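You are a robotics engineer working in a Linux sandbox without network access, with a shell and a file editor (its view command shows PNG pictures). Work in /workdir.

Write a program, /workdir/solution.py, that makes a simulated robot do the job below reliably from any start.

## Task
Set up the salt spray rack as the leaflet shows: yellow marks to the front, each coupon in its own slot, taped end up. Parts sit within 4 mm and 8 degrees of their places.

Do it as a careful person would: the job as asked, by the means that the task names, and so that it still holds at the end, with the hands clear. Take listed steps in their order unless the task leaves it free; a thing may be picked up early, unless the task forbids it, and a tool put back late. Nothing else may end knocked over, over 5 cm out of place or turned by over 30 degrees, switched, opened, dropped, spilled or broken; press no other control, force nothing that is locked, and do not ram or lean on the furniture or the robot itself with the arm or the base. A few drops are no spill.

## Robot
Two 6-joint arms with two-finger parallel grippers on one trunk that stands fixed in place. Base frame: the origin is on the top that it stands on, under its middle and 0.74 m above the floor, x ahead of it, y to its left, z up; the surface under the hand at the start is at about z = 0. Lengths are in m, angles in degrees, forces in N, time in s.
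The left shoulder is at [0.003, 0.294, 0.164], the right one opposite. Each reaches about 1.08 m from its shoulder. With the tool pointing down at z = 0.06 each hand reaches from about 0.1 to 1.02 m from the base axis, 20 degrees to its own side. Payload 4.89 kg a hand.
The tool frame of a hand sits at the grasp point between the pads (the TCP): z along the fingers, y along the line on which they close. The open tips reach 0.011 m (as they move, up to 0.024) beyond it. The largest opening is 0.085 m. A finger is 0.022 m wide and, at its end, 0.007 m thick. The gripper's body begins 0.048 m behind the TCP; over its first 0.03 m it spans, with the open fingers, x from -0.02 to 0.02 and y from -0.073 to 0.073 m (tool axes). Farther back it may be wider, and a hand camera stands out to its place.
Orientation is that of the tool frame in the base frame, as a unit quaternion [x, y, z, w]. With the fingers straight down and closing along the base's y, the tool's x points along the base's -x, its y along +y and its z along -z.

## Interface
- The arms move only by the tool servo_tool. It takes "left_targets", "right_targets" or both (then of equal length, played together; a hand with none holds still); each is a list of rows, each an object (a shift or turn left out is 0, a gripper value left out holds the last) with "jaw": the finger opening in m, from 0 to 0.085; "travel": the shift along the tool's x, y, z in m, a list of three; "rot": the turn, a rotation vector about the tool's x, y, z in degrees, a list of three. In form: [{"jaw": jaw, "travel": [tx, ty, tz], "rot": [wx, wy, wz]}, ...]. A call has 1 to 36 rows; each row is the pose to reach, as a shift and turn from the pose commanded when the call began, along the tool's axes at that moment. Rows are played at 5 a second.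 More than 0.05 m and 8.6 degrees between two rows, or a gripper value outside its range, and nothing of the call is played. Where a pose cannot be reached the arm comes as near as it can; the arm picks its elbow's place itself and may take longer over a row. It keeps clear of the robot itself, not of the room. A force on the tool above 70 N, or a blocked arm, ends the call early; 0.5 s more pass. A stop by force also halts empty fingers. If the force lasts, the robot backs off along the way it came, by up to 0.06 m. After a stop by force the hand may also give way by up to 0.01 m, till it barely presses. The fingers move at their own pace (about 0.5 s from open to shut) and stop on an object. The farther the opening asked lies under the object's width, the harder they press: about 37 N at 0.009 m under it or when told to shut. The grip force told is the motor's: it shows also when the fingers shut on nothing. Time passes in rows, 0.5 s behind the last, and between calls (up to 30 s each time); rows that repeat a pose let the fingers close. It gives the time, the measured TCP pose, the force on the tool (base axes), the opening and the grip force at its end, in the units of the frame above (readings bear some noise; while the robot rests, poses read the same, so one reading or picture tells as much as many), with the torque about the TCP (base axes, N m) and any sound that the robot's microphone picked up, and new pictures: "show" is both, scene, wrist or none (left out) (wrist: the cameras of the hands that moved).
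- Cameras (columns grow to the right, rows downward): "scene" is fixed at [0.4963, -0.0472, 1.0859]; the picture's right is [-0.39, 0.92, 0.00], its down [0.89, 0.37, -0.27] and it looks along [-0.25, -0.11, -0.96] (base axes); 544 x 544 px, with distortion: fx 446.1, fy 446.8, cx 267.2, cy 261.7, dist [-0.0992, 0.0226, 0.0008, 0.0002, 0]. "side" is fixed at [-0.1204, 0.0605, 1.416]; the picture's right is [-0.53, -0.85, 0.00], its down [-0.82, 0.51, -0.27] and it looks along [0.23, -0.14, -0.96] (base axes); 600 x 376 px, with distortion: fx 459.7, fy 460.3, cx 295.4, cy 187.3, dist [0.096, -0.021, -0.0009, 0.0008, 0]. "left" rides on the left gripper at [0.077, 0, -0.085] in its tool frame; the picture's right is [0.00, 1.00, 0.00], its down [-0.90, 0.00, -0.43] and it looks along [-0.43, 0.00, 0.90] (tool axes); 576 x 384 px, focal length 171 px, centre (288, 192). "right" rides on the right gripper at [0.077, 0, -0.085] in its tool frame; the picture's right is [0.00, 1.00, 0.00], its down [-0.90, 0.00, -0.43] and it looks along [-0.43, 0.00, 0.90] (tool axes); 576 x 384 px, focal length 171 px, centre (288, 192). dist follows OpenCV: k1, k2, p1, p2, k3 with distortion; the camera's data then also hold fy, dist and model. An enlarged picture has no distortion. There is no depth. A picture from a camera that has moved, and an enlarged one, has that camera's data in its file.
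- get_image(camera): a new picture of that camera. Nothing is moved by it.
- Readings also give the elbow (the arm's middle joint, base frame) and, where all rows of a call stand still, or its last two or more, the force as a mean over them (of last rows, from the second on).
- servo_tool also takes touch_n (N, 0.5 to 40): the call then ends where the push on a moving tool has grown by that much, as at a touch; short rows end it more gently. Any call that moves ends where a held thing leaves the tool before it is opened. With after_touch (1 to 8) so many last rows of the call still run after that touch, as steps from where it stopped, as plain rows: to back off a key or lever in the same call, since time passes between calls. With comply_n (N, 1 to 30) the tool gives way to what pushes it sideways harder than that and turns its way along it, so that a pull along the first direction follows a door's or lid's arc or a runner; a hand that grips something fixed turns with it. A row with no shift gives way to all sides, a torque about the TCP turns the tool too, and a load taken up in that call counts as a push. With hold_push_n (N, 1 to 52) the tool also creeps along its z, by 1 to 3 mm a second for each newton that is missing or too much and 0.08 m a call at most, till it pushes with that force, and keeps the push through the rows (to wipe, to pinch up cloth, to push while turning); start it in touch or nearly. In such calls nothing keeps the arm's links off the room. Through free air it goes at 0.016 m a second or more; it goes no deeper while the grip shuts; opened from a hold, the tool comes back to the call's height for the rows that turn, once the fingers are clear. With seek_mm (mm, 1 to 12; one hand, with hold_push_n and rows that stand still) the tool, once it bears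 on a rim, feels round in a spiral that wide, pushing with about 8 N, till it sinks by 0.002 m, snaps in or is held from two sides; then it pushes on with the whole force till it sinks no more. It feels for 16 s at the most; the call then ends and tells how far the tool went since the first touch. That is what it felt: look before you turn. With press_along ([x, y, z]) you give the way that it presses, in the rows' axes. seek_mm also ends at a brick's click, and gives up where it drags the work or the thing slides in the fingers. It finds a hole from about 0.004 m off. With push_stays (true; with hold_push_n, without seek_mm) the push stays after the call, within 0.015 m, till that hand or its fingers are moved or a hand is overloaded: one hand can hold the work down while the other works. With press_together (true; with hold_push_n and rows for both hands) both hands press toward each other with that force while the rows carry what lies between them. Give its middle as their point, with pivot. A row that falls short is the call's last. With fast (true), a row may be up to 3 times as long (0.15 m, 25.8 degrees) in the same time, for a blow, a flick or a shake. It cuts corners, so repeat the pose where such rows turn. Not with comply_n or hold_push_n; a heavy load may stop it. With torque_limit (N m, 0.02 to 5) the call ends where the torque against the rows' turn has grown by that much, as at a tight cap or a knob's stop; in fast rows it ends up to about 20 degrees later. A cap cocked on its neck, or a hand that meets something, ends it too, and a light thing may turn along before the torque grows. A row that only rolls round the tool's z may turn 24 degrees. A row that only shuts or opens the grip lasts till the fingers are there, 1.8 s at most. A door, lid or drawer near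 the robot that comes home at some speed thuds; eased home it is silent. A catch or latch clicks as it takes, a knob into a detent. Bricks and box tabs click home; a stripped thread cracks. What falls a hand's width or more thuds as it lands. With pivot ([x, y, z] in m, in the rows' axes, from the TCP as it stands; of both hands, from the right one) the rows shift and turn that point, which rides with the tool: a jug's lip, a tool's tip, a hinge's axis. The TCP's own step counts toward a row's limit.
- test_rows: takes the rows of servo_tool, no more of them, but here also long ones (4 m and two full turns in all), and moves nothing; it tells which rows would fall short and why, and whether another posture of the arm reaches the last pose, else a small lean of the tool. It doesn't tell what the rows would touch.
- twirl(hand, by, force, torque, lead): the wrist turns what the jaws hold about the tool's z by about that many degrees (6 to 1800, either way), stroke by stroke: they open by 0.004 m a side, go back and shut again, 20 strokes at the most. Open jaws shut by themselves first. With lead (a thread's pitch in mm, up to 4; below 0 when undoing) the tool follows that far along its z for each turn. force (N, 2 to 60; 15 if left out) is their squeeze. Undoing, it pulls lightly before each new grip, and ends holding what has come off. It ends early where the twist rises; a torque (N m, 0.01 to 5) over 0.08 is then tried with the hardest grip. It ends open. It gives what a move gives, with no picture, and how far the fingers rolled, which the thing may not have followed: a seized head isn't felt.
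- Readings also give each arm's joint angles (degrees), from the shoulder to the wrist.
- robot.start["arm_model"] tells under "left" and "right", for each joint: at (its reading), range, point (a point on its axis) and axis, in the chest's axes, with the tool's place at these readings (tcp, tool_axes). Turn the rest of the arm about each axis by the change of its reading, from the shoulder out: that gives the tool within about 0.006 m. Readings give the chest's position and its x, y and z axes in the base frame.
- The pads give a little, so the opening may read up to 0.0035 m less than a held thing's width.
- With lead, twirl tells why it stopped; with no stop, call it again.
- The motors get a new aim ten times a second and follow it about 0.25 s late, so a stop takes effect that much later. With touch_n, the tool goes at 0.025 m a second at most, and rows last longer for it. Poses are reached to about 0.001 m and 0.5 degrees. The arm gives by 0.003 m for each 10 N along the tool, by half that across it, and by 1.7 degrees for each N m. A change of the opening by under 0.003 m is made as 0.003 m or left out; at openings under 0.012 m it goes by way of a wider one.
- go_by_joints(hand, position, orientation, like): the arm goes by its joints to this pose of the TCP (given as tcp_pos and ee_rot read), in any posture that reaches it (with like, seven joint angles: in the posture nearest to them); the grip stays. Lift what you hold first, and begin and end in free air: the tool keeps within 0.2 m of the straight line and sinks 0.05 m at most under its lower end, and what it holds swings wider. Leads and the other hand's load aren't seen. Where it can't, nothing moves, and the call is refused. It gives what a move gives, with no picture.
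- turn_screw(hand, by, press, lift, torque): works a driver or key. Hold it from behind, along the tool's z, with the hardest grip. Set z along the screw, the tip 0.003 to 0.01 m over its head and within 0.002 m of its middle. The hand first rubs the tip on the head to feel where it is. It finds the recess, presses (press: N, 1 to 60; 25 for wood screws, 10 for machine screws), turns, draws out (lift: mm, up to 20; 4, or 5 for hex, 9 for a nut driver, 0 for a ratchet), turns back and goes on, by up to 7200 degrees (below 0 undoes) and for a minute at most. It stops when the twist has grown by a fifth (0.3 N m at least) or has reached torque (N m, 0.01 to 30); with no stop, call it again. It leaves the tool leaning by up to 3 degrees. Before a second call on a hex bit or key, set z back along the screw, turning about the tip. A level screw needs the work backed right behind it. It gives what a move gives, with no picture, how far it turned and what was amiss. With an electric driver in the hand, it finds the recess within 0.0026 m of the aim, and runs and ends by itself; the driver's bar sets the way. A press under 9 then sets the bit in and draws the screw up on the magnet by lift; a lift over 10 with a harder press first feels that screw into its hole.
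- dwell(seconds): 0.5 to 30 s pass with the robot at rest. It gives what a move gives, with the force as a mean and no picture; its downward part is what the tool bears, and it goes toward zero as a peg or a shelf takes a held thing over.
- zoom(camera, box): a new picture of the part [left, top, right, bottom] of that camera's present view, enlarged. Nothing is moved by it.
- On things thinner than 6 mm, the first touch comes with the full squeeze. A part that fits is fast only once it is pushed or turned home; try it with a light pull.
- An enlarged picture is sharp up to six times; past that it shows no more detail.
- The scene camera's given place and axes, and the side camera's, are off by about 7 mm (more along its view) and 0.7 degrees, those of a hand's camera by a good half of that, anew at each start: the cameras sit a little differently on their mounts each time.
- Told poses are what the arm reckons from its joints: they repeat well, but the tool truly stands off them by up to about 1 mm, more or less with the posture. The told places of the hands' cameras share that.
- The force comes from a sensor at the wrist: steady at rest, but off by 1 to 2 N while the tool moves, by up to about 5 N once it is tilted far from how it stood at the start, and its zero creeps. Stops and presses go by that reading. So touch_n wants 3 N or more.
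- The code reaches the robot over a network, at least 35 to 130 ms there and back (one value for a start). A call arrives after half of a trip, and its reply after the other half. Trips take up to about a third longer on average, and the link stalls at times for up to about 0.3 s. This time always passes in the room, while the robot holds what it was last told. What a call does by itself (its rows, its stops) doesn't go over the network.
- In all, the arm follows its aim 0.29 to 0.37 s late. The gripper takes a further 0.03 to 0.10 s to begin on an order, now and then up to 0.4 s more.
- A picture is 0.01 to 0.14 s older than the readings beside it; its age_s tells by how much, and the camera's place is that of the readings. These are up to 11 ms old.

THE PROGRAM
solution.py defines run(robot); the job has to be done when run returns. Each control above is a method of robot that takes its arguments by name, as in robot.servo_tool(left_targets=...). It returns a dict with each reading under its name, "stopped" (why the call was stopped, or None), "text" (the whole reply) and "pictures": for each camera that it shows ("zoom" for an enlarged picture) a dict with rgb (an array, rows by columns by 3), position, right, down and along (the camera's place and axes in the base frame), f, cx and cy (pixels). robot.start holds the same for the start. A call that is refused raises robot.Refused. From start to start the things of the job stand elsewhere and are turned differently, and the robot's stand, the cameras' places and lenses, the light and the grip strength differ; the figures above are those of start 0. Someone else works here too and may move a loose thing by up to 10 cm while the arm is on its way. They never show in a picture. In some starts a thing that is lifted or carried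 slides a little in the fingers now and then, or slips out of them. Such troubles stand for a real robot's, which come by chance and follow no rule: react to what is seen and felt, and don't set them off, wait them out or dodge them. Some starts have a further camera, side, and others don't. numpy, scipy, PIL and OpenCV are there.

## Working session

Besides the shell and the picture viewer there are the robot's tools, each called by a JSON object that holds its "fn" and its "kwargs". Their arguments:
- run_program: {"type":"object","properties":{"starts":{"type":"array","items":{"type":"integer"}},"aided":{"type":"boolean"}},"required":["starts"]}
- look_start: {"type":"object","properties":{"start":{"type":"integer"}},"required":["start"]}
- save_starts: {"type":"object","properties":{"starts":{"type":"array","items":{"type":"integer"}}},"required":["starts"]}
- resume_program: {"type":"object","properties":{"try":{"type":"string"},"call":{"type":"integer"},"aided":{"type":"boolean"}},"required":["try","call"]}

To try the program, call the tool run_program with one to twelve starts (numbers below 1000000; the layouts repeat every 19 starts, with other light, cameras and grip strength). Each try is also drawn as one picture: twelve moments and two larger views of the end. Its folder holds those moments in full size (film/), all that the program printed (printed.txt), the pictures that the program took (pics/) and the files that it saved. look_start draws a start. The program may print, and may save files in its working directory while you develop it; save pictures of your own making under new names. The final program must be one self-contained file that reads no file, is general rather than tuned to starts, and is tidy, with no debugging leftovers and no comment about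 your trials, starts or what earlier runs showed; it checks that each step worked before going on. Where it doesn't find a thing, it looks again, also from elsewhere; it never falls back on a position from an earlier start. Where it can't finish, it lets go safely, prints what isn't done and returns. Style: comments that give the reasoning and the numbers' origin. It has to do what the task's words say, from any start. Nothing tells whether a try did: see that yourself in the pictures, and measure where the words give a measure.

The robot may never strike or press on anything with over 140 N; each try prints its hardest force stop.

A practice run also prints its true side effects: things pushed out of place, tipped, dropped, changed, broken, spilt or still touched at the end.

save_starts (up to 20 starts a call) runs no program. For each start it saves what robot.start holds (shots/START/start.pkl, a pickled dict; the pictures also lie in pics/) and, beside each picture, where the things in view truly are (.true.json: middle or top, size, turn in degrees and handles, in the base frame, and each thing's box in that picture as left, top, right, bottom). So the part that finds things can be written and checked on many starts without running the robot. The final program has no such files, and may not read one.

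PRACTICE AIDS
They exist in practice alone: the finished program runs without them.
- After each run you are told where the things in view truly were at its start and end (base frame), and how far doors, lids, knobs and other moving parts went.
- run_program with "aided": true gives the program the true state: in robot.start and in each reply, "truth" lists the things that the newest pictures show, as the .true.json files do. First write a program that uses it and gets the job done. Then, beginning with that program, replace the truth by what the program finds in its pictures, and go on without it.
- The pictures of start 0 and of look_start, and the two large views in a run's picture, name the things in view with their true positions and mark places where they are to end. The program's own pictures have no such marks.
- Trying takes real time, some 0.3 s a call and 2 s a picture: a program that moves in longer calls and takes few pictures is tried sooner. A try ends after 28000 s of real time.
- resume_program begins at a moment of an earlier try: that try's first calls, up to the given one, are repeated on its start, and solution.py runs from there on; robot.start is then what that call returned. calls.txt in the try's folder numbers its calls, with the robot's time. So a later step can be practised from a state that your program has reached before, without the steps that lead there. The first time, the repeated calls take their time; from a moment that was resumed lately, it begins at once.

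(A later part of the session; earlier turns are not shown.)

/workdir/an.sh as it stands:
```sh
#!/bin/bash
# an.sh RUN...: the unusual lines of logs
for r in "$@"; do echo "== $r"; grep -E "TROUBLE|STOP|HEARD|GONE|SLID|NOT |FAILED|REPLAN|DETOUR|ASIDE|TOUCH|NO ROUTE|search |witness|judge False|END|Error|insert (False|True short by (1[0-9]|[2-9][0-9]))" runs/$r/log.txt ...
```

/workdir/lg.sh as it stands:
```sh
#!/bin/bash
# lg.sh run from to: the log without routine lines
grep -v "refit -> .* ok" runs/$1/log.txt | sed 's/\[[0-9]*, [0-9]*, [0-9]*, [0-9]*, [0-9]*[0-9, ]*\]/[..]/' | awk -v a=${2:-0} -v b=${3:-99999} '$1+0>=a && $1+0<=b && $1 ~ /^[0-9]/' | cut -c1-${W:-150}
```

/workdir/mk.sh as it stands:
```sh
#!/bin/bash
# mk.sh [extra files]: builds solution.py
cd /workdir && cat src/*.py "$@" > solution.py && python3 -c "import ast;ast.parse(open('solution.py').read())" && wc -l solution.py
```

```bash
cd /workdir && cat src/55_plan.py src/50_arms.py
```

```text
# ------------------------------------------------------------------ room to move
# Gaps that the robot's own guard keeps, over and above the model of its body:
# to the same arm, to the other arm and to the mast.
GUARD_SELF, GUARD_OTHER, GUARD_MAST = 0.025, 0.033, 0.008
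# The room wanted on the way: of hand and of arm to things, and of both beyond the guard.
# A load, which moves slowly, makes do with less if it has no other way.
MARGINS, TIGHT_MARGINS = (0.02, 0.012, 0.012), (0.007, 0.007, 0.005)
# How far the farthest part of the arm moves for a degree of each joint, in m.
SWEEP = np.radians([0.8, 0.8, 0.6, 0.3, 0.27, 0.12])


def stretch(postures, step=0.012):
    """Closely spaced postures on the straight joint moves through those given."""
    legs = [np.linspace(a, b, int(norm((b - a) * SWEEP) / step) + 2)[1:] for a, b in zip(postures, postures[1:])]
    return np.vstack([postures[0], *legs])


def swing(hand, q, solids):
    """The range in which the first joint can turn from the posture q.

    The shoulder goes round 77 mm over the table: just over a collector that stands there, but not over coupons."""
    Q = q + np.arange(-340, 341)[:, None] * np.eye(6)[0]
    L, r = link_spheres(skeleton(hand, Q)[1])
    room = clearance(solids, L[:, SHOULDER], (r + BULGE)[SHOULDER])
    barred = np.flatnonzero(room < min(room[340] - 1e-5, 0.0005))
    return Q[barred[barred < 340].max(initial=0), 0] + 1, Q[barred[barred > 340].min(initial=680), 0] - 1


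class Space:
    """Where one arm may be, with a given jaw opening and load.

    Walls stand on the `table`'s far and side edges; `load` are spheres in the tool frame;
    `neighbour` is the posture of the other arm, or None if that is still to be chosen."""

    def __init__(self, hand, jaw, solids, table, swing=(-180, 180), neighbour=None, load=None):
        self.hand, self.solids, self.table, self.swing, self.load = hand, solids, table, swing, load
        self.spheres, self.margins = hand_spheres(jaw), MARGINS
        idle = other(hand)
        arm = []
        if neighbour is not None:
            T = skeleton(idle, neighbour)[0][0]
            arm = [*arm_solids(idle, neighbour, []), box(-0.02, 0.02, -0.08, 0.08, -0.1, 0.024).moved(T),
                   box(-0.06, 0.105, -0.035, 0.035, -0.15, -0.074).moved(T)]
        self.body = grown(arm + FEET[idle], GUARD_OTHER) + grown(MAST, GUARD_MAST)
        self.foot = grown(FEET[hand], GUARD_OTHER)

    def swung(self, Q):
        """The postures, with the first joint turned no farther than it can be."""
        Q = np.array(Q, float)
        Q[..., 0] = np.clip(Q[..., 0], self.swing[0] + 0.5, self.swing[1] - 0.5)
        return Q

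    def draw(self, rng, count):
        """Random postures in which the tool points roughly down."""
        Q = rng.uniform([-130, -50, 30, -40, 55, -165], [140, 60, 150, 40, 125, 165], (count, 6))
        Q[:, 3] += Q[:, 1] + Q[:, 2]
        return self.swung(Q)

    def to_things(self, P, r):
        _, far, right, left = self.table
        booth = np.min([P[..., 2], far - P[..., 0], left - P[..., 1], P[..., 1] - right], 0) - r
        return np.minimum(clearance(self.solids, P, r), booth.min(1))

    def gaps(self, Q):
        """For each posture the three kinds of room in MARGINS, and the height of forearm and hand."""
        T, links = skeleton(self.hand, Q)
        H, hand_r = carried(T, self.spheres)
        L, link_r = link_spheres(links)
        wrist = LINK_OF >= 5
        body = np.min([clearance(self.body + self.foot, H, hand_r), clearance(self.body, L, link_r),
                       to_links(links, (0, 1, 2, 4), H, hand_r) - GUARD_SELF,
                       to_links(links, (0, 1, 2), L[:, wrist], link_r[wrist]) - GUARD_SELF], 0)
        # A wrist that came over the first joint's axis would make the arm whip round.
        ahead = np.cross(links[:, 1, 1] - links[:, 1, 0], links[:, 6, 1] - links[:, 1, 0])[:, 2] / 0.155
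        body = np.minimum(body, -MIRROR[self.hand][1] * ahead - 0.07)
        height = np.minimum((H[..., 2] - hand_r).min(1), (L[..., 2] - link_r)[:, LINK_OF >= 4].min(1))
        # The model is the rougher the farther from the pads: 2 mm more for the hand, 6 for the arm.
        hand = self.to_things(H, hand_r + 0.002 * (np.arange(len(hand_r)) >= PADS))
        if self.load is not None:
            C, load_r = carried(T, self.load)
            hand = np.minimum(hand, self.to_things(C, load_r))
            body = np.min([body, clearance(self.body, C, load_r) + GUARD_MAST,
                           to_links(links, (0, 1, 2, 4), C, load_r) - 0.01], 0)
        arm = self.to_things(L[:, ~SHOULDER], (link_r + np.maximum(BULGE, 0.006))[~SHOULDER])
        q1 = np.atleast_2d(Q)[:, 0]
        return np.stack([hand, np.where((q1 < self.swing[0]) | (q1 > self.swing[1]), -FAR, arm), body, height], 1)

    def roomy(self, Q, floor):
        """Which of the postures (NaN for none) have the full margins and lie above `floor`."""
        ok = ~np.isnan(Q[:, 0])
        if ok.any():
            ok[ok] = np.all(self.gaps(Q[ok]) >= (*MARGINS, floor), 1)
        return ok

    def room(self, paths):
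        """The least room to things and beyond the guard, along each of some short paths of tool poses."""
        paths = np.asarray(paths)
        Q = solve_arm(self.hand, paths).reshape(len(paths), -1, 6)
        with np.errstate(invalid="ignore"):
            ok = np.all(np.abs(np.diff(Q, axis=1, prepend=Q[:, :1])) < 60, (1, 2))
        least = np.full((len(paths), 2), -1.0)
        if ok.any():
            hand, arm, body, _ = self.gaps(Q[ok].reshape(-1, 6)).reshape(ok.sum(), -1, 4).min(1).T
            least[ok] = np.column_stack([np.minimum(hand, arm), body])
        return least

    def free(self, Q, ends, floor, slope=0.25):
        """Which postures have their margins, or less only near one of the `ends` that has less itself."""
        away = norm((Q[:, None] - ends) * SWEEP)[..., None]
        wanted = np.minimum((self.gaps(ends) - 0.002 + slope * away).min(1), (*self.margins, floor))
        return np.all(self.gaps(Q) >= wanted, 1)

    def rise(self, q, floor):
        """Postures in which the hand stands ever higher over where it is, as far as it can rise."""
        postures, T = [q], skeleton(self.hand, q)[0][0]
        for higher in solve_arm(self.hand, [shift(z=z) @ T for z in (0.02, 0.04, 0.07, 0.11, 0.16, 0.22, 0.3)]):
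            if not np.all(np.abs(higher - postures[-1]) < 60):
                break
            if not self.free(stretch([postures[-1], higher]), postures[-1][None], floor, 0).all():
                break
            postures.append(higher)
        return postures

    def route(self, start, goal, floor, detours, came):
        """Legs (lists of postures) from start to goal: up as little as will do, across, down. Or None."""
        if self.gaps(goal)[0, :3].min() < -0.005:
            return None
        up, down = self.rise(start, floor), self.rise(goal, floor)
        for i, j in sorted(np.ndindex(len(up), len(down)), key=lambda ij: sum(ij) + max(ij)):
            across = np.array([up[i], down[j]])
            if self.free(stretch(across), across, floor).all():
                return [leg for leg in (up[:i + 1], across, down[j::-1]) if len(leg) > 1]
        up, down = up[:5], down[:5]
        across = detours and self.search(np.array([up[-1], down[-1]]), floor, came)
        return across and [leg for leg in (up, *zip(across, across[1:]), down[::-1]) if len(leg) > 1]

    def search(self, ends, floor, came):
        """Grows a tree of free moves from each end until the two meet (RRT-Connect).

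        The first tree begins with the postures by which the arm `came`."""
        rng = np.random.default_rng(0)
        trees = [[[q]] for q in ends]

        def nearest(tree, q):
            return tree[np.argmin(norm((np.array([branch[-1] for branch in tree]) - q) * SWEEP))]

        def free(a, b):
            return self.free(stretch([a, b], 0.02), ends, floor, 0.1).all()

        def shortened(path):
            if len(path) < 3:
                return path
            farthest = next(j for j in range(len(path) - 1, 0, -1) if j == 1 or free(path[0], path[j]))
            return path[:1] + shortened(path[farthest:])

        for q in came:
            if free(nearest(trees[0], q)[-1], q):
                trees[0].append(nearest(trees[0], q) + [q])
        for i, q in enumerate(self.draw(rng, 600)):
            tree, met = trees[i % 2], trees[1 - i % 2]
            branch = nearest(tree, q)
            q = branch[-1] + (q - branch[-1]) * min(1, rng.uniform(0.05, 0.4) / norm((q - branch[-1]) * SWEEP))
            Q = stretch([branch[-1], q], 0.02)
            Q = Q[np.logical_and.accumulate(self.free(Q, ends, floor, 0.1))]
            if len(Q) > 1:
                tree.append(branch + [Q[-1]])
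                if free(Q[-1], nearest(met, Q[-1])[-1]):
                    return shortened((tree[-1] + nearest(met, Q[-1])[::-1])[::-1 if i % 2 else 1])
        return None


# ------------------------------------------------------------------ moving the arms
class Trouble(Exception):
    """A step did not go as planned; the caller looks again and tries anew."""


class Short(Trouble):
    """The robot's own guard has held an arm back."""


class Arms:
    """The robot's latest readings, and poses turned into rows of servo_tool."""

    def __init__(self, robot):
        self.robot, self.state = robot, dict(robot.start)

    def call(self, name, **arguments):
        try:
            reply = getattr(self.robot, name)(**arguments)
        except self.robot.Refused as refusal:
            raise Trouble(f"a call was refused ({refusal})") from None
        self.state.update(reply)
        return reply

    def tool(self, hand):
        R = Rotation.from_quat(self.state[hand + "_ee_rot"]).as_matrix()
        return pose(self.state[hand + "_tcp_pos"], R)

    def joints(self, hand):
        return np.delete(np.array(self.state[hand + "_joint angles"], float), 2)

    def jaw(self, hand):
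        return float(np.clip(self.state[hand + "_gripper_width"], 0, OPEN))

    def follow(self, hand, poses, step, rest=0, touch=None):
        """Plays a path of closely spaced poses; tells whether it ended early at a touch of so many N.

        Rows are picked from it as far apart as `step` (m) and the turn that goes
        with it (8 degrees for 45 mm) allow; `rest` rows let the arm come to rest."""
        poses = np.asarray(poses)
        while len(poses):
            D = inv(self.tool(hand)) @ poses
            moves = np.hstack([D[:, :3, 3], Rotation.from_matrix(D[:, :3, :3]).as_rotvec(degrees=True)])
            picked, last = [], np.zeros(6)
            for i, move in enumerate(moves):
                ahead = moves[min(i + 1, len(moves) - 1)] - last
                if i == len(moves) - 1 or max(norm(ahead[:3]), norm(ahead[3:]) * 0.045 / 8) > step:
                    picked.append(i)
                    last = move
                    if len(picked) == 36 - rest or norm(move[3:]) > 150:
                        break
            aim, poses = poses[picked[-1]], poses[picked[-1] + 1:]
            picked += picked[-1:] * (0 if len(poses) else rest)
            rows = [{"travel": moves[i, :3].tolist(), "rot": moves[i, 3:].tolist()} for i in picked]
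            options = {"touch_n": touch} if touch else {}
            stopped = self.call("servo_tool", **{hand + "_targets": rows}, **options)["stopped"]
            if stopped and "as was asked" in stopped:
                return True
            if stopped:
                raise Trouble(stopped)
            if gap(self.tool(hand), aim)[0] > 0.012:
                raise Short(f"the {hand} arm fell short")
        return False

    def line(self, hand, T, step=0.03, rest=0, touch=None):
        now = self.tool(hand)
        far, turned = gap(now, T)
        n = int(4 * max(far, turned * 0.045 / 8) / step) + 1
        return self.follow(hand, [between(now, T, (i + 1) / n) for i in range(n)], step, rest, touch)

    def settle(self, hand, T):
        """Goes straight to T and takes out what the move left over."""
        for _ in range(3):
            far, turned = gap(self.tool(hand), T)
            if far > 0.0004 or turned > 0.2:
                self.line(hand, T, 0.012, rest=2)

    def set_jaw(self, hand, jaw):
        self.call("servo_tool", **{hand + "_targets": [{"jaw": float(np.clip(jaw, 0, OPEN))}] * 2})
```

```bash
cd /workdir && W=160 ./an.sh 031_start7047 | head -60; cat rp.py see.py; cat devtail.py
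```

```text
== 031_start7047
 295.0 TROUBLE injected
 299.2 search comb call 124
 308.6 GONE ['funnel'] [40, 41, 42]
 321.8 search -> True [53, 61, 13] tilt 180 yaw -130 ERR [ 0.4 0.4 -0.5] true tilt 180 yaw -130 [7s]
 321.8 search funnel call 136
 355.9 search -> True [31, -52, 17] tilt 69 yaw -34 ERR [ 0.3 -0.4 0.1] true tilt 69 yaw 146 [4s]
 398.3 TROUBLE there is no comb that can be taken
 402.5 search comb call 168
 438.3 search -> True [5, 100, 13] tilt 180 yaw 53 ERR [-0.2 0.1 -0.2] true tilt 180 yaw -127 [10s]
 438.3 pick comb left cost 18.9 g73 w58 lean 60/30 DETOUR call 184
 476.9 put comb ASIDE call 204
 547.6 pick comb right cost 9.7 g7 w58 lean 45/45 DETOUR call 237
 578.6 put comb ASIDE call 253
 727.0 pick black left cost 10.4 g5 w50 lean 30/30 DETOUR call 348
 760.5 put black ASIDE call 364
 787.1 pick nickel left cost 15.6 g45 w50 lean 40/50 DETOUR call 383
 824.8 put nickel ASIDE call 399
 862.5 insert True short by 10.4 call 416
1053.9 drive -> NO ROUTE left [ 59.6 -40.1 89.9 49.8 89.7 99.2] [ 99.5 -20.4 121.7 76.1 121.1 29.1] 
1053.9 drive -> NO ROUTE left [ 59.6 -40.1 89.9 49.8 89.7 99.2] [ 89.3 -20.8 100. 60.3 110.3 134.6] 
1053.9 drive -> NO ROUTE left [ 59.6 -40.1 89.9 49.8 89.7 99.2] [104.3 -32.2 107.3 62.2 114.5 119. ] 
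1053.9 post_witness -> False [0.01, 0.24, 0.5] 
1097.8 TROUBLE injected
1102.0 search green call 559
1135.4 search -> True [255, 278, 59] tilt 44 yaw -98 ERR [-0.5 0.2 -0.5] true tilt 44 yaw -98 [4s]
1163.7 TROUBLE injected
1168.0 search brass call 593
1192.0 search -> True [304, 342, 13] tilt 71 yaw 5 ERR [-0.2 0.6 0. ] true tilt 72 yaw 5 [5s]
1447.2 TROUBLE there is no way to the funnel
1456.5 TROUBLE there is no way to the funnel
1462.5 TROUBLE there is no way to the funnel
1469.0 drive -> NO ROUTE right [60.1 14.8 40.2 55.2 90. 0. ] [109.1 3.2 154.1 177.2 126.2 36.7] 
1482.2 drive -> NO ROUTE right [ -0.1 -20.2 70. 49.7 90. 0. ] [109.1 3.2 154.1 177.2 126.2 36.7] 
1482.2 TROUBLE there is no way to the funnel
1488.1 drive -> NO ROUTE right [ -0.2 -16. 59.7 43.6 90. 0. ] [ 109.1 3.2 154.1 177.2 126.2 -143.3] 
1494.0 drive -> NO ROUTE right [ 0. -20. 70. 49.9 90. 0.2] [ 109.1 3.2 154.1 177.2 126.2 -143.3] 
1494.0 TROUBLE there is no way to the funnel
1501.8 TROUBLE there is no way to the funnel
1512.5 drive -> NO ROUTE right [ 0. -16. 59.8 43.7 90. 0.2] [ 118.5 23.7 158.6 210.6 139.1 -142.6] 
1519.3 drive -> NO ROUTE right [ 0. -20. 70. 49.9 90. 0.2] [ 118.5 23.7 158.6 210.6 139.1 -142.6] 
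1519.3 TROUBLE there is no way to the funnel
1527.8 drive -> NO ROUTE right [ 0. -16. 59.9 43.8 90. 0.2] [109.1 3.2 154.1 177.2 126.2 36.7] 
1533.9 drive -> NO ROUTE right [ 0.2 -19.9 69.9 49.8 90. 0.4] [109.1 3.2 154.1 177.2 126.2 36.7] 
1533.9 TROUBLE there is no way to the funnel
1543.2 TROUBLE there is no way to the funnel
1552.7 drive -> NO ROUTE right [ 0.2 -15.9 59.8 43.7 90. 0.3] [ 109.1 3.2 154.1 177.2 126.2 -143.3] 
1558.6 drive -> NO ROUTE right [ -0.2 -20. 70. 50. 89.8 0. ] [ 109.1 3.2 154.1 177.2 126.2 -143.3] 
1558.6 TROUBLE there is no way to the funnel
1568.0 TROUBLE there is no way to the funnel
1580.4 drive -> NO ROUTE right [ -0.2 -16. 59.8 43.8 89.8 0. ] [118.5 23.7 158.6 210.6 139.1 37.4] 
1587.3 drive -> NO ROUTE right [ -0.2 -20.1 70.1 49.9 89.8 0. ] [118.5 23.7 158.6 210.6 139.1 37.4] 
1587.3 TROUBLE there is no way to the funnel
1597.0 TROUBLE there is no way to the funnel
1606.3 drive -> NO ROUTE right [ -0.2 -16. 59.8 43.7 89.8 0. ] [ 118.5 23.7 158.6 210.6 139.1 -142.6] 
1612.6 drive -> NO ROUTE right [ 0. -20.1 70.1 50. 89.9 -0.4] [ 118.5 23.7 158.6 210.6 139.1 -142.6] 
1612.6 TROUBLE there is no way to the funnel
1622.0 TROUBLE there is no way to the funnel
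1631.2 drive -> NO ROUTE right [ 0. -16. 59.8 43.7 89.9 -0.4] [109.1 3.2 154.1 177.2 126.2 36.7] 
1637.2 drive -> NO ROUTE right [ 0. -20.1 70.1 49.9 89.9 -0.4] [109.1 3.2 154.1 177.2 126.2 36.7] 
# rebuilds the job from a logged picture: rp.job(run, index)
import os,sys,pickle,time
from dev import *
os.environ['DEVLOG']='/tmp/x.txt';G={'__name__':'x'}
exec(open('solution.py').read(),G);globals().update({k:v for k,v in G.items() if k not in('start','truth','__name__')})
def job(r,i=-1):
    l=pickle.load(open(f'runs/{r}/log.pkl','rb'))[i]
    class R: pass
    R.start=start(0);j=G['_D']['job']=Job(R);s=j.scene;s.table=l['table'];s.stand.kind=STAND;j.locks=None
    for h in HANDS:
        T=skeleton(h,l['q'][h])[0][0];j.state[h+'_joint angles']=np.insert(l['q'][h],2,0);j.state[h+'_tcp_pos']=T[:3,3];j.state[h+'_ee_rot']=Rotation.from_matrix(T[:3,:3]).as_quat()
    for t,(T,k) in zip(s.things,l['things']): t.T,t.known=T,T is not None
    for p in j.places:
        for t in s.parts:
            if t.kind is p.kind and p.ready() and within(t.kind,t.T,p.rest(),.004,7): p.part=t
    return j
# see.py run id id ...: draws logged views with the things as the program had them at the next view
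from vd import *
def load(r): return pickle.load(open(f'/workdir/runs/{r}/log.pkl','rb'))
def view(l):
    p=dict(l['pic'],rgb=rgb(l));c=Camera(p);c.error,c.gain=l['cam'];c.joint_errors=l.get('je',np.zeros(5));return mkview(l,{l['hand']:c})
def scene(l):
    S=Scene();S.table=l["table"];S.stand.kind=STAND
    for t,(T,k) in zip(S.things,l['things']): t.T,t.known=T,k
    return S
if __name__=='__main__':
    L=load(sys.argv[1]);ims=[]
    for a in sys.argv[2:]:
        i=int(a.rstrip('r'));v=view(L[i]);S=scene(L[i])
        im=draw(v,[] if a.endswith('r') else [(t.look,t.T) for t in S.things if t.T is not None],S.hiding(None));cv2.putText(im,a,(5,20),0,.7,(255,255,255),2);ims.append(im)
    mont(ims,'v/a.png',min(3,len(ims)))


# ======================= development only: logging and injected mishaps =======================
import pickle as _pk, time as _tm, traceback as _tb, os as _os
np.set_printoptions(precision=1, suppress=True, linewidth=200)
_D = dict(job=None, depth=0, truth={}, pics=[], t0=_tm.time())
_LOG = open(_os.environ.get('DEVLOG', 'log.txt'), 'w')
def _say(*a):
    j = _D['job']; print(f"{j.state['time_s']:6.1f}", ' ' * _D['depth'], *a, file=_LOG, flush=True)
def _kn(n):
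    for k in [c.name for c in COUPONS]:
        if n.startswith(k + ' '): return k
    return [k for k in ('stand', 'comb', 'collector', 'rest', 'funnel', 'base', 'leaflet') if k in n][0]
def _err(t):
    if t.T is None: return 'none'
    s = f"{np.round(t.middle() * 1e3).astype(int).tolist()} tilt {angle(t.T[:3, 2], UP):.0f} yaw {yaw_of(t.T):.0f}"
    c = _D['truth'].get(t.name)
    if c:
        x = min(c, key=lambda x: norm(np.array(x['centre']) - t.middle()))
        s += f" ERR {(t.middle() - x['centre']) * 1e3} true tilt {x['tilt']} yaw {x['yaw']:.0f}"
    return s
def _wrap(cls, name, before=None, after=None):
    f = getattr(cls, name)
    def g(self, *a, **k):
        if before: _say(name, before(self, *a, **k)); _D['depth'] += 1
        t = _tm.process_time()
        try: r = f(self, *a, **k)
        finally:
            if before: _D['depth'] -= 1
        if after:
            s = after(self, r, *a, **k)
            if s: _say(name, '->', s, f'[{_tm.process_time() - t:.0f}s]' if _tm.process_time() - t > 2 else '')
        return r
    setattr(cls, name, g)
_call = Arms.call
def _call2(self, name, **k):
    q0 = {h: self.joints(h) for h in HANDS}; T0 = {h: self.tool(h) for h in HANDS}
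    r = _call(self, name, **k); _D['n'] = _D.get('n', 0) + 1; _D['last'] = (q0, T0, k, r.get('text', ''))
    if r.get('truth'):
        tr = {}
        for x in r['truth']: tr.setdefault(_kn(x['name']), []).append(x)
        _D['truth'] = tr
    if r.get('stopped') and 'as was asked' not in r['stopped']: _say('STOP', r['stopped'], f"call {_D['n']}")
    if 'heard' in r.get('text', ''): _say('HEARD', r['text'].split('heard')[1][:30].split('\n')[0])
    return r
Arms.call = _call2
_look = Body.look
def _look2(self, hand, *a, **k):
    v = _look(self, hand, *a, **k); v.id = len(_D['pics'])
    p = {n: x for n, x in self.state['pictures']['zoom'].items()}
    if 'rgb' in p and p['rgb'].size > 100: p['jpg'] = cv2.imencode('.jpg', p.pop('rgb'), [1, 97, cv2.IMWRITE_JPEG_SAMPLING_FACTOR, cv2.IMWRITE_JPEG_SAMPLING_FACTOR_444])[1]
    c = self.cameras[hand]
    _D['pics'].append(dict(hand=hand, T=Arms.tool(self, hand), je=c.joint_errors, w=self.jaw(hand), q={h: self.joints(h) for h in HANDS}, pic=p, truth=_D['truth'], call=_D['n'],
                           cam=(c.error, c.gain), things=[(t.T, t.known) for t in self.scene.things], table=self.scene.table))
    return v
Body.look = _look2
_ids = lambda V: str([getattr(v, 'id', -1) for v in V])
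_match = Scene.match
def _match2(self, *a, **k):
    r = _match(self, *a, **k); _D['score'] = r[0]; _D['best'] = max(_D.get('best', 0), r[0]); return r
Scene.match = _match2
def _best():
    b = _D.get('best', 0); _D['best'] = 0; return f'{b:.2f}'
def _cams(j): return ' '.join(f"{h} {np.r_[c.error[:3, 3] * 1e3, rotvec(c.error)]} {(c.joint_errors * 10).round().astype(int)}" for h, c in j.cameras.items())
_wrap(Job, 'survey', lambda s: '', lambda s, r: f"table {s.scene.table.round(3).tolist()} {_cams(s)}\n" + '\n'.join(f'          {t.name} {t.known} {_err(t)}' for t in s.scene.things))
_wrap(Job, 'search', lambda s, t: f"{t.name} call {_D['n']}", lambda s, r, t: f'{r} {_err(t)}')
_wrap(Job, 'inspect', lambda s, t: t.name, lambda s, r, t: f'{r} {_err(t)}')
_wrap(Job, 'pick', lambda s, m: f"{m.thing.name} {m.hand} cost {m.cost:.1f} g{m.thing.kind.grasps.index(m.grasp)} w{m.grasp.width * 1e3:.0f} lean {angle(m.pick[:3, 2], -UP):.0f}/{angle(m.put[:3, 2], -UP):.0f} {'' if m.place in s.places else 'DETOUR'} call {_D['n']}", lambda s, r, m: '' if r else 'REPLAN')
_wrap(Job, 'put', lambda s, p: f"{p.kind.name} {'' if p in s.places else 'ASIDE'} call {_D['n']}", lambda s, r, p: 'filled' if p.filled() else 'NOT FILLED' if p in s.places else '')
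_wrap(Planner, 'shove', None, lambda s, m: f'SHOVE {s.thing.name} ' + (f'{m.hand} cost {m.cost:.1f} by {(m.put - m.pick)[:3, 3] * 1e3} lean {angle(m.pick[:3, 2], -UP):.0f}' if m else 'None'))
_wrap(Job, 'post_witness', None, lambda s, r: f'{r} {s.tool(other(s.grip.hand))[:3, 3].round(2).tolist()}')
_wrap(Job, 'recover', lambda s: f"call {_D['n']}")
_wrap(Job, 'check', lambda s: '', lambda s, r: f'{r} lost {[t.name for t in s.scene.lost()]}')
_wrap(Planner, 'detour', None, lambda s, r, *p: f'{s.thing.name} {r and round(r.cost, 1)}')
_wrap(Body, 'drive', None, lambda s, r, h, q, d=True: '' if r or not d else f'NO ROUTE {h} {s.joints(h)} {q}')
_wrap(Scene, 'find', None, lambda s, r, t, V, *a, **k: f'{t.name} {r} {_best()} {_ids(V)} {_err(t) if r else ""}')
_wrap(Scene, 'refit', None, lambda s, r, t, V, *a, **k: f"{t.name} {'ok' if r else 'FAILED'} {_D['score']:.2f} {_ids(V)} {_err(t)}" + _best()[:0])
_review = Scene.review
def _review2(self, V, X):
    k = self.known(); _review(self, V, X); _best()
    g = [t.name for t in k if not t.known]
    if g: _say('GONE', g, _ids(V))
Scene.review = _review2
_held = Scene.refit_held
def _held2(self, t, tool, V):
    _best(); T0 = t.T; T = _held(self, t, tool, V)
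    if T is None: _say('held NOT SEEN', _best(), _ids(V)); return T
    t.T = T; d = (t.middle() - apply(T0, t.look.centre)) @ tool[:3, :3] * 1e3
    _say('held', _best(), _ids(V), 'SLID' if norm(d) > 3 else '', d, rotvec(inv(tool) @ T @ inv(T0) @ tool), _err(t).partition('ERR')[2]); return T
Scene.refit_held = _held2
_anchor = Scene.anchor
def _anchor2(self, v, t):
    T = v.told; _anchor(self, v, t); _say('anchor', t.name, f"{_D['score']:.2f}", (v.told[:3, 3] - T[:3, 3]) * 1e3)
Scene.anchor = _anchor2
_judge = Job.judge
def _judge2(self, t, V):
    T = t.T; r = _judge(self, t, V)
    near = [p for p in self.places if p.kind is t.kind and p.ready() and norm(p.rest()[:3, 3] - T[:3, 3]) < .02]
    if near: _say('judge', r, (apply(T, t.look.centre) - apply(near[0].rest(), t.look.centre)) * 1e3, f'{offset(t.kind, T, near[0].rest())[1]:.1f}')
    return r
Job.judge = _judge2
_line = Arms.line
def _line2(self, hand, T, step=.03, rest=0, touch=None):
    r = _line(self, hand, T, step, rest, touch)
    if touch and (r or step < .003): _say('TOUCH' if step > .003 else 'insert', r, 'short by', f'{norm(self.tool(hand)[:3, 3] - T[:3, 3]) * 1e3:.1f}', f"call {_D['n']}")
    return r
Arms.line = _line2
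_init = Trouble.__init__
def _init2(self, m):
    _init(self, m); _say('TROUBLE', m)
    if 'short' in m:
        q0, T0, k, text = _D['last']; j = _D['job']; h = m.split()[1]; rows = k[h + '_targets']
        Q = solve_arm(h, [T0[h] @ small([*r['travel'], *np.radians(r['rot'])]) for r in rows])
        _say('DETAIL', text[:500].replace('\n', ' | '), '\n from', q0, '\n now', j.joints(h), '\n', np.column_stack([Q, j.space(h).gaps(np.nan_to_num(Q)) * 1e3]))
Trouble.__init__ = _init2

def run(robot):
    j = _D['job'] = Job(robot); _D['n'] = 0
    if 'inject' in globals(): inject(j)
    try: j.run()
    except Exception: _tb.print_exc(limit=-4); _say(_tb.format_exc())
    _say('END', f"calls {_D['n']} pics {len(_D['pics'])} cpu {_tm.process_time():.0f} real {_tm.time() - _D['t0']:.0f}")
    if 'DEVLOG' not in _os.environ: _pk.dump(_D['pics'], open('log.pkl', 'wb'))
```

```bash
cd /workdir && W=170 ./lg.sh 031_start7047 1400 1500; cat dbg4.py; ls runs/031_start7047
```

```text
1402.9   insert True short by 7.1 call 735
1405.9   judge True [ 0.1  0.6 -0.2] 0.6
1405.9  put -> filled [3s]
1405.9  pick funnel right cost 0.3 g10 w56 lean 0/0  call 738
1424.2   held 0.63 [201]  [-0.  0. -0.] [-0.  0.  0.]  [ 0.   1.1 -0.5] true tilt 0 yaw 10
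1424.2  put funnel  call 752
1428.6   held 0.69 [202]  [-0.  0. -0.] [-0.  0.  0.]  [-0.4  0.5 -0.3] true tilt 0 yaw 25
1433.5   held 0.66 [204]  [-0. -0. -0.] [-0. -0.  0.]  [ 0.1  0.8 -1. ] true tilt 1 yaw 24
1442.1   insert True short by 7.7 call 764
1445.1   judge True [0.  0.2 0.6] 0.3
1445.1  put -> filled 
1445.1  pick funnel left cost 8.3 g50 w6 lean 55/15  call 767
1447.2   TROUBLE there is no way to the funnel
1447.2  recover call 768
1454.8  pick funnel left cost 8.9 g47 w6 lean 56/15  call 771
1456.5   TROUBLE there is no way to the funnel
1456.5  recover call 772
1460.9  pick funnel left cost 10.4 g48 w6 lean 39/30  call 774
1462.5   TROUBLE there is no way to the funnel
1462.5  recover call 775
1466.9  pick funnel right cost 10.4 g53 w6 lean 41/30  call 777
1469.0   drive -> NO ROUTE right [60.1 14.8 40.2 55.2 90.   0. ] [109.1   3.2 154.1 177.2 126.2  36.7] 
1482.2   drive -> NO ROUTE right [ -0.1 -20.2  70.   49.7  90.    0. ] [109.1   3.2 154.1 177.2 126.2  36.7] 
1482.2   TROUBLE there is no way to the funnel
1482.2  recover call 785
1486.4  pick funnel right cost 11.0 g44 w6 lean 41/30  call 787
1488.1   drive -> NO ROUTE right [ -0.2 -16.   59.7  43.6  90.    0. ] [ 109.1    3.2  154.1  177.2  126.2 -143.3] 
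1494.0   drive -> NO ROUTE right [  0.  -20.   70.   49.9  90.    0.2] [ 109.1    3.2  154.1  177.2  126.2 -143.3] 
1494.0   TROUBLE there is no way to the funnel
1494.0  recover call 791
1498.2  detour -> funnel 18.9 
1498.2  pick funnel left cost 13.0 g49 w6 lean 39/30  call 793

def inject(j):
    # lets go of some parts on their way, to practise taking them up again
    rng = np.random.default_rng(int(abs(j.tool('left')[0, 3]) * 1e6)); put = Job.put; done = set()
    def put2(s, place):
        t = s.grip.thing
        if place in s.places and t not in done and rng.uniform() < (0.55 if t.kind in COUPONS else 0.3):
            hand = s.grip.hand; tools, Q, cost = Planner(s, t, s.failed).ways(hand, s.grip, place.goal())
            if len(tools):
                A, B = s.tool(hand), shift(z=.04) @ tools[cost.argmin()]
                T = between(A, B, rng.uniform(0.15, 0.9))
                for _ in range(12):
                    q = solve_arm(hand, T)
                    if not np.isnan(q).any() and s.space(hand, True).gaps(q)[0, :3].min() > .012:
                        if s.travel(hand, T):
                            done.add(t); _say('INJECT drop', t.name, _err(t)); s.lose(); raise Trouble('injected')
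                        break
                    T = shift(z=.01) @ T
        done.add(t)
        return put(s, place)
    Job.put = put2
calls.txt
film
film.png
log.pkl
log.txt
pics
printed.txt
solution.py
```

```bash
cd /workdir && W=140 ./an.sh 031_start7040 | head -120
```

```text
== 031_start7040
 369.0 TROUBLE injected
 373.3 search purple call 183
 409.6 search -> True [257, 127, 36] tilt 90 yaw 88 ERR [-0.3 -0.3 -0.4] true tilt 90 yaw -92 [4s]
 409.6 pick purple right cost 21.7 g369 w75 lean 43/0 DETOUR call 200
 460.2 put purple ASIDE call 216
 594.7 TROUBLE injected
 599.0 search nickel call 295
 650.0 GONE ['nickel'] [91, 92, 93]
 650.0 refit -> nickel FAILED 0.21 [91, 92, 93] [314, 74, 43] tilt 91 yaw 175 ERR [ 16.9 0.1 -27. ] true tilt 44 yaw 91 
 663.2 GONE ['nickel'] [94, 95, 96]
 663.2 refit -> nickel FAILED 0.29 [94, 95, 96] [312, 83, 54] tilt 19 yaw 80 ERR [ 14.8 8.7 -16.2] true tilt 44 yaw 91 
 773.6 search -> True [361, 313, 37] tilt 175 yaw 68 ERR [ 64.1 239.4 -32.8] true tilt 44 yaw 91 [18s]
 799.8 GONE ['nickel'] [116]
 799.8 pick -> REPLAN 
 799.8 search nickel call 370
 821.8 GONE ['nickel'] [121, 122, 123]
 913.3 GONE ['nickel'] [139, 140, 141]
 944.8 GONE ['nickel'] [142, 143, 144]
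 944.8 refit -> nickel FAILED 0.15 [142, 143, 144] [-108, 227, 83] tilt 51 yaw -73 ERR [-405.4 153.1 12.7] true tilt 44 yaw 91 
 970.4 GONE ['nickel'] [145, 146, 147]
 970.4 refit -> nickel FAILED 0.13 [145, 146, 147] [-96, 190, 35] tilt 17 yaw -90 ERR [-393.1 116. -34.6] true tilt 44 yaw 91 
 970.4 search -> False [361, 313, 37] tilt 175 yaw 68 ERR [ 64.1 239.4 -32.8] true tilt 44 yaw 91 [30s]
1019.6 insert True short by 25.8 call 479
1026.8 post_witness -> True [0.18, 0.02, 0.26] 
1035.7 insert True short by 26.7 call 493
1048.2 insert True short by 26.7 call 505
1061.0 insert True short by 26.0 call 517
1073.8 insert True short by 26.2 call 529
1088.5 insert True short by 27.0 call 541
1100.2 insert True short by 27.8 call 552
1113.0 insert True short by 27.3 call 564
1124.6 insert True short by 26.8 call 576
1136.6 insert True short by 27.0 call 588
1138.4 TROUBLE the black does not go in
1138.4 put black ASIDE call 592
1170.0 post_witness -> True [0.29, 0.23, 0.17] 
1170.0 held 0.52 [199, 200] SLID [-2.2 1.6 2.2] [-0.9 -0.7 -0.8] [-0.6 1.8 -2.5] true tilt 4 yaw -121
1182.7 insert True short by 20.0 call 616
1195.8 insert True short by 20.9 call 628
1208.6 insert True short by 20.8 call 640
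1221.0 insert True short by 20.9 call 652
1233.7 insert True short by 20.7 call 664
1244.8 insert True short by 20.6 call 675
1257.3 insert True short by 20.4 call 687
1267.2 insert True short by 20.3 call 697
1279.8 insert True short by 20.2 call 709
1292.2 insert True short by 18.7 call 721
1294.0 TROUBLE the black does not go in
1295.6 TOUCH True short by 66.1 call 725
1305.2 search stand call 729
1331.2 search -> True [364, 399, 10] tilt 0 yaw -121 ERR [-0.5 -0.4 -0.1] true tilt 0 yaw -121 [6s]
1331.2 search black call 741
1363.5 search -> True [347, 408, 53] tilt 23 yaw 60 ERR [ 0. -0.2 -0.1] true tilt 23 yaw -120 [4s]
1363.5 search nickel call 755
1394.9 GONE ['nickel'] [256, 257, 258]
1394.9 refit -> nickel FAILED 0.23 [256, 257, 258] [324, 76, 38] tilt 0 yaw -82 ERR [ 25.5 0.6 -32.4] true tilt 45 yaw 95 
1417.0 GONE ['nickel'] [259, 260, 261]
1417.0 refit -> nickel FAILED 0.28 [259, 260, 261] [326, 84, 57] tilt 14 yaw -93 ERR [ 28.4 8.9 -13. ] true tilt 45 yaw 95 
1520.8 GONE ['nickel'] [278, 279, 280]
1520.8 refit -> nickel FAILED 0.10 [278, 279, 280] [306, 219, 52] tilt 113 yaw -24 ERR [ 8. 144.4 -18. ] true tilt 45 yaw 95 
1548.3 GONE ['nickel'] [281, 282, 283]
1548.3 refit -> nickel FAILED 0.26 [281, 282, 283] [450, -212, 61] tilt 37 yaw -79 ERR [ 152. -286.9 -9. ] true tilt 45 yaw 95 
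1566.2 GONE ['nickel'] [284, 285, 286]
1566.2 refit -> nickel FAILED 0.23 [284, 285, 286] [436, -228, 50] tilt 130 yaw 0 ERR [ 137.9 -302.5 -20.3] true tilt 45 yaw 95 
1566.2 search -> False [361, 313, 37] tilt 175 yaw 68 ERR [ 63.1 238.4 -32.8] true tilt 45 yaw 95 [44s]
1615.3 insert True short by 27.4 call 868
1622.3 post_witness -> True [0.16, 0.08, 0.26] 
1633.6 insert True short by 26.8 call 884
1645.5 insert True short by 26.7 call 896
1657.9 insert True short by 27.1 call 908
1670.1 insert True short by 26.5 call 919
1681.8 insert True short by 27.8 call 928
1695.3 insert True short by 27.1 call 940
1710.5 insert True short by 27.6 call 952
1723.9 insert True short by 26.9 call 964
1737.9 insert True short by 26.9 call 976
1740.2 TROUBLE the black does not go in
1740.2 put black ASIDE call 980
1775.0 post_witness -> True [0.24, 0.34, 0.25] 
1865.2 insert True short by 26.0 call 1046
1872.9 post_witness -> True [0.14, 0.14, 0.23] 
1884.6 insert True short by 26.1 call 1063
1898.5 insert True short by 27.2 call 1075
1913.5 insert True short by 27.0 call 1087
1927.9 insert True short by 26.7 call 1099
1943.3 insert True short by 26.9 call 1111
1958.2 insert True short by 26.9 call 1123
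1971.3 insert True short by 27.1 call 1135
1983.5 insert True short by 26.5 call 1147
1991.9 insert True short by 27.5 call 1156
1993.8 TROUBLE the black does not go in
1993.8 put black ASIDE call 1160
2028.5 post_witness -> True [0.24, 0.34, 0.25] 
2119.3 insert True short by 26.1 call 1227
2124.0 post_witness -> True [0.38, -0.08, 0.17] 
2133.1 insert True short by 26.2 call 1240
2144.4 insert True short by 26.6 call 1251
2156.9 insert True short by 26.6 call 1263
2170.3 insert True short by 27.0 call 1275
2183.3 insert True short by 27.2 call 1287
2196.6 insert True short by 26.6 call 1299
2210.1 insert True short by 27.0 call 1311
2222.6 insert True short by 27.2 call 1323
2235.3 insert True short by 26.8 call 1335
2237.5 TROUBLE the black does not go in
2237.5 put black ASIDE call 1339
2344.1 insert True short by 25.9 call 1396
2349.2 post_witness -> True [0.36, 0.27, 0.17] 
2360.4 insert True short by 27.1 call 1411
2373.1 insert True short by 26.9 call 1423
2385.5 insert True short by 27.0 call 1435
2398.2 insert True short by 27.1 call 1447
2411.2 insert True short by 27.5 call 1459
2421.1 insert True short by 26.9 call 1469
2432.4 insert True short by 26.9 call 1480
2444.9 insert True short by 27.3 call 1492
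2457.3 insert True short by 26.7 call 1504
2459.5 TROUBLE the black does not go in
2459.5 put black ASIDE call 1508
```

```bash
cd /workdir && export OMP_NUM_THREADS=1 && ./mk.sh devtail.py && W=170 ./lg.sh 031_start7040 590 780 && python3 see.py 031_start7040 85r 86r 87r 91r 92r 93r
```

```text
2571 solution.py
 593.4  INJECT drop nickel [298, 66, 107] tilt 18 yaw -69 ERR [ 1.2  0.3 -0.3] true tilt 18 yaw 111
 594.7  TROUBLE injected
 594.7  recover call 293
 599.0  search nickel call 295
 617.6   find -> nickel True 0.27 [88, 89, 90] [328, 77, 38] tilt 0 yaw 94 ERR [ 30.6   3.4 -32.4] true tilt 44 yaw 91 
 617.6   inspect nickel
 650.0    GONE ['nickel'] [91, 92, 93]
 650.0    find -> nickel True 0.21 [91, 92, 93] [314, 74, 43] tilt 91 yaw 175 ERR [ 16.9   0.1 -27. ] true tilt 44 yaw 91 
 650.0    refit -> nickel FAILED 0.21 [91, 92, 93] [314, 74, 43] tilt 91 yaw 175 ERR [ 16.9   0.1 -27. ] true tilt 44 yaw 91 
 650.0   inspect -> False [314, 74, 43] tilt 91 yaw 175 ERR [ 16.9   0.1 -27. ] true tilt 44 yaw 91 [2s]
 650.0   find -> nickel True 0.22 [88, 89, 90] [325, 68, 57] tilt 39 yaw -128 ERR [ 27.5  -5.8 -12.8] true tilt 44 yaw 91 
 650.0   inspect nickel
 663.2    GONE ['nickel'] [94, 95, 96]
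 663.2    find -> nickel True 0.26 [94, 95, 96] [312, 83, 54] tilt 19 yaw -100 ERR [ 14.8   8.7 -16.2] true tilt 44 yaw 91 
 663.2    refit -> nickel FAILED 0.29 [94, 95, 96] [312, 83, 54] tilt 19 yaw 80 ERR [ 14.8   8.7 -16.2] true tilt 44 yaw 91 
 663.2   inspect -> False [312, 83, 54] tilt 19 yaw 80 ERR [ 14.8   8.7 -16.2] true tilt 44 yaw 91 [2s]
 663.2   find -> nickel False 0.15 [88, 89, 90]  
 751.0   find -> nickel True 0.20 [..] [296, 87, 74] tilt 92 yaw -172 ERR [-1.1 13.1  4.2] true tilt 44 yaw 91 [6s]
 751.0   inspect nickel
 773.6    find -> nickel True 0.34 [113, 114, 115] [355, 310, 41] tilt 6 yaw 60 ERR [ 58.2 236.  -29.2] true tilt 44 yaw 91 
 773.6   inspect -> True [361, 313, 37] tilt 175 yaw 68 ERR [ 64.1 239.4 -32.8] true tilt 44 yaw 91 
 773.6  search -> True [361, 313, 37] tilt 175 yaw 68 ERR [ 64.1 239.4 -32.8] true tilt 44 yaw 91 [18s]
 773.6  detour -> nickel 26.9 [18s]
 773.6  pick black left cost 0.9 g8 w50 lean 0/20  call 366
```

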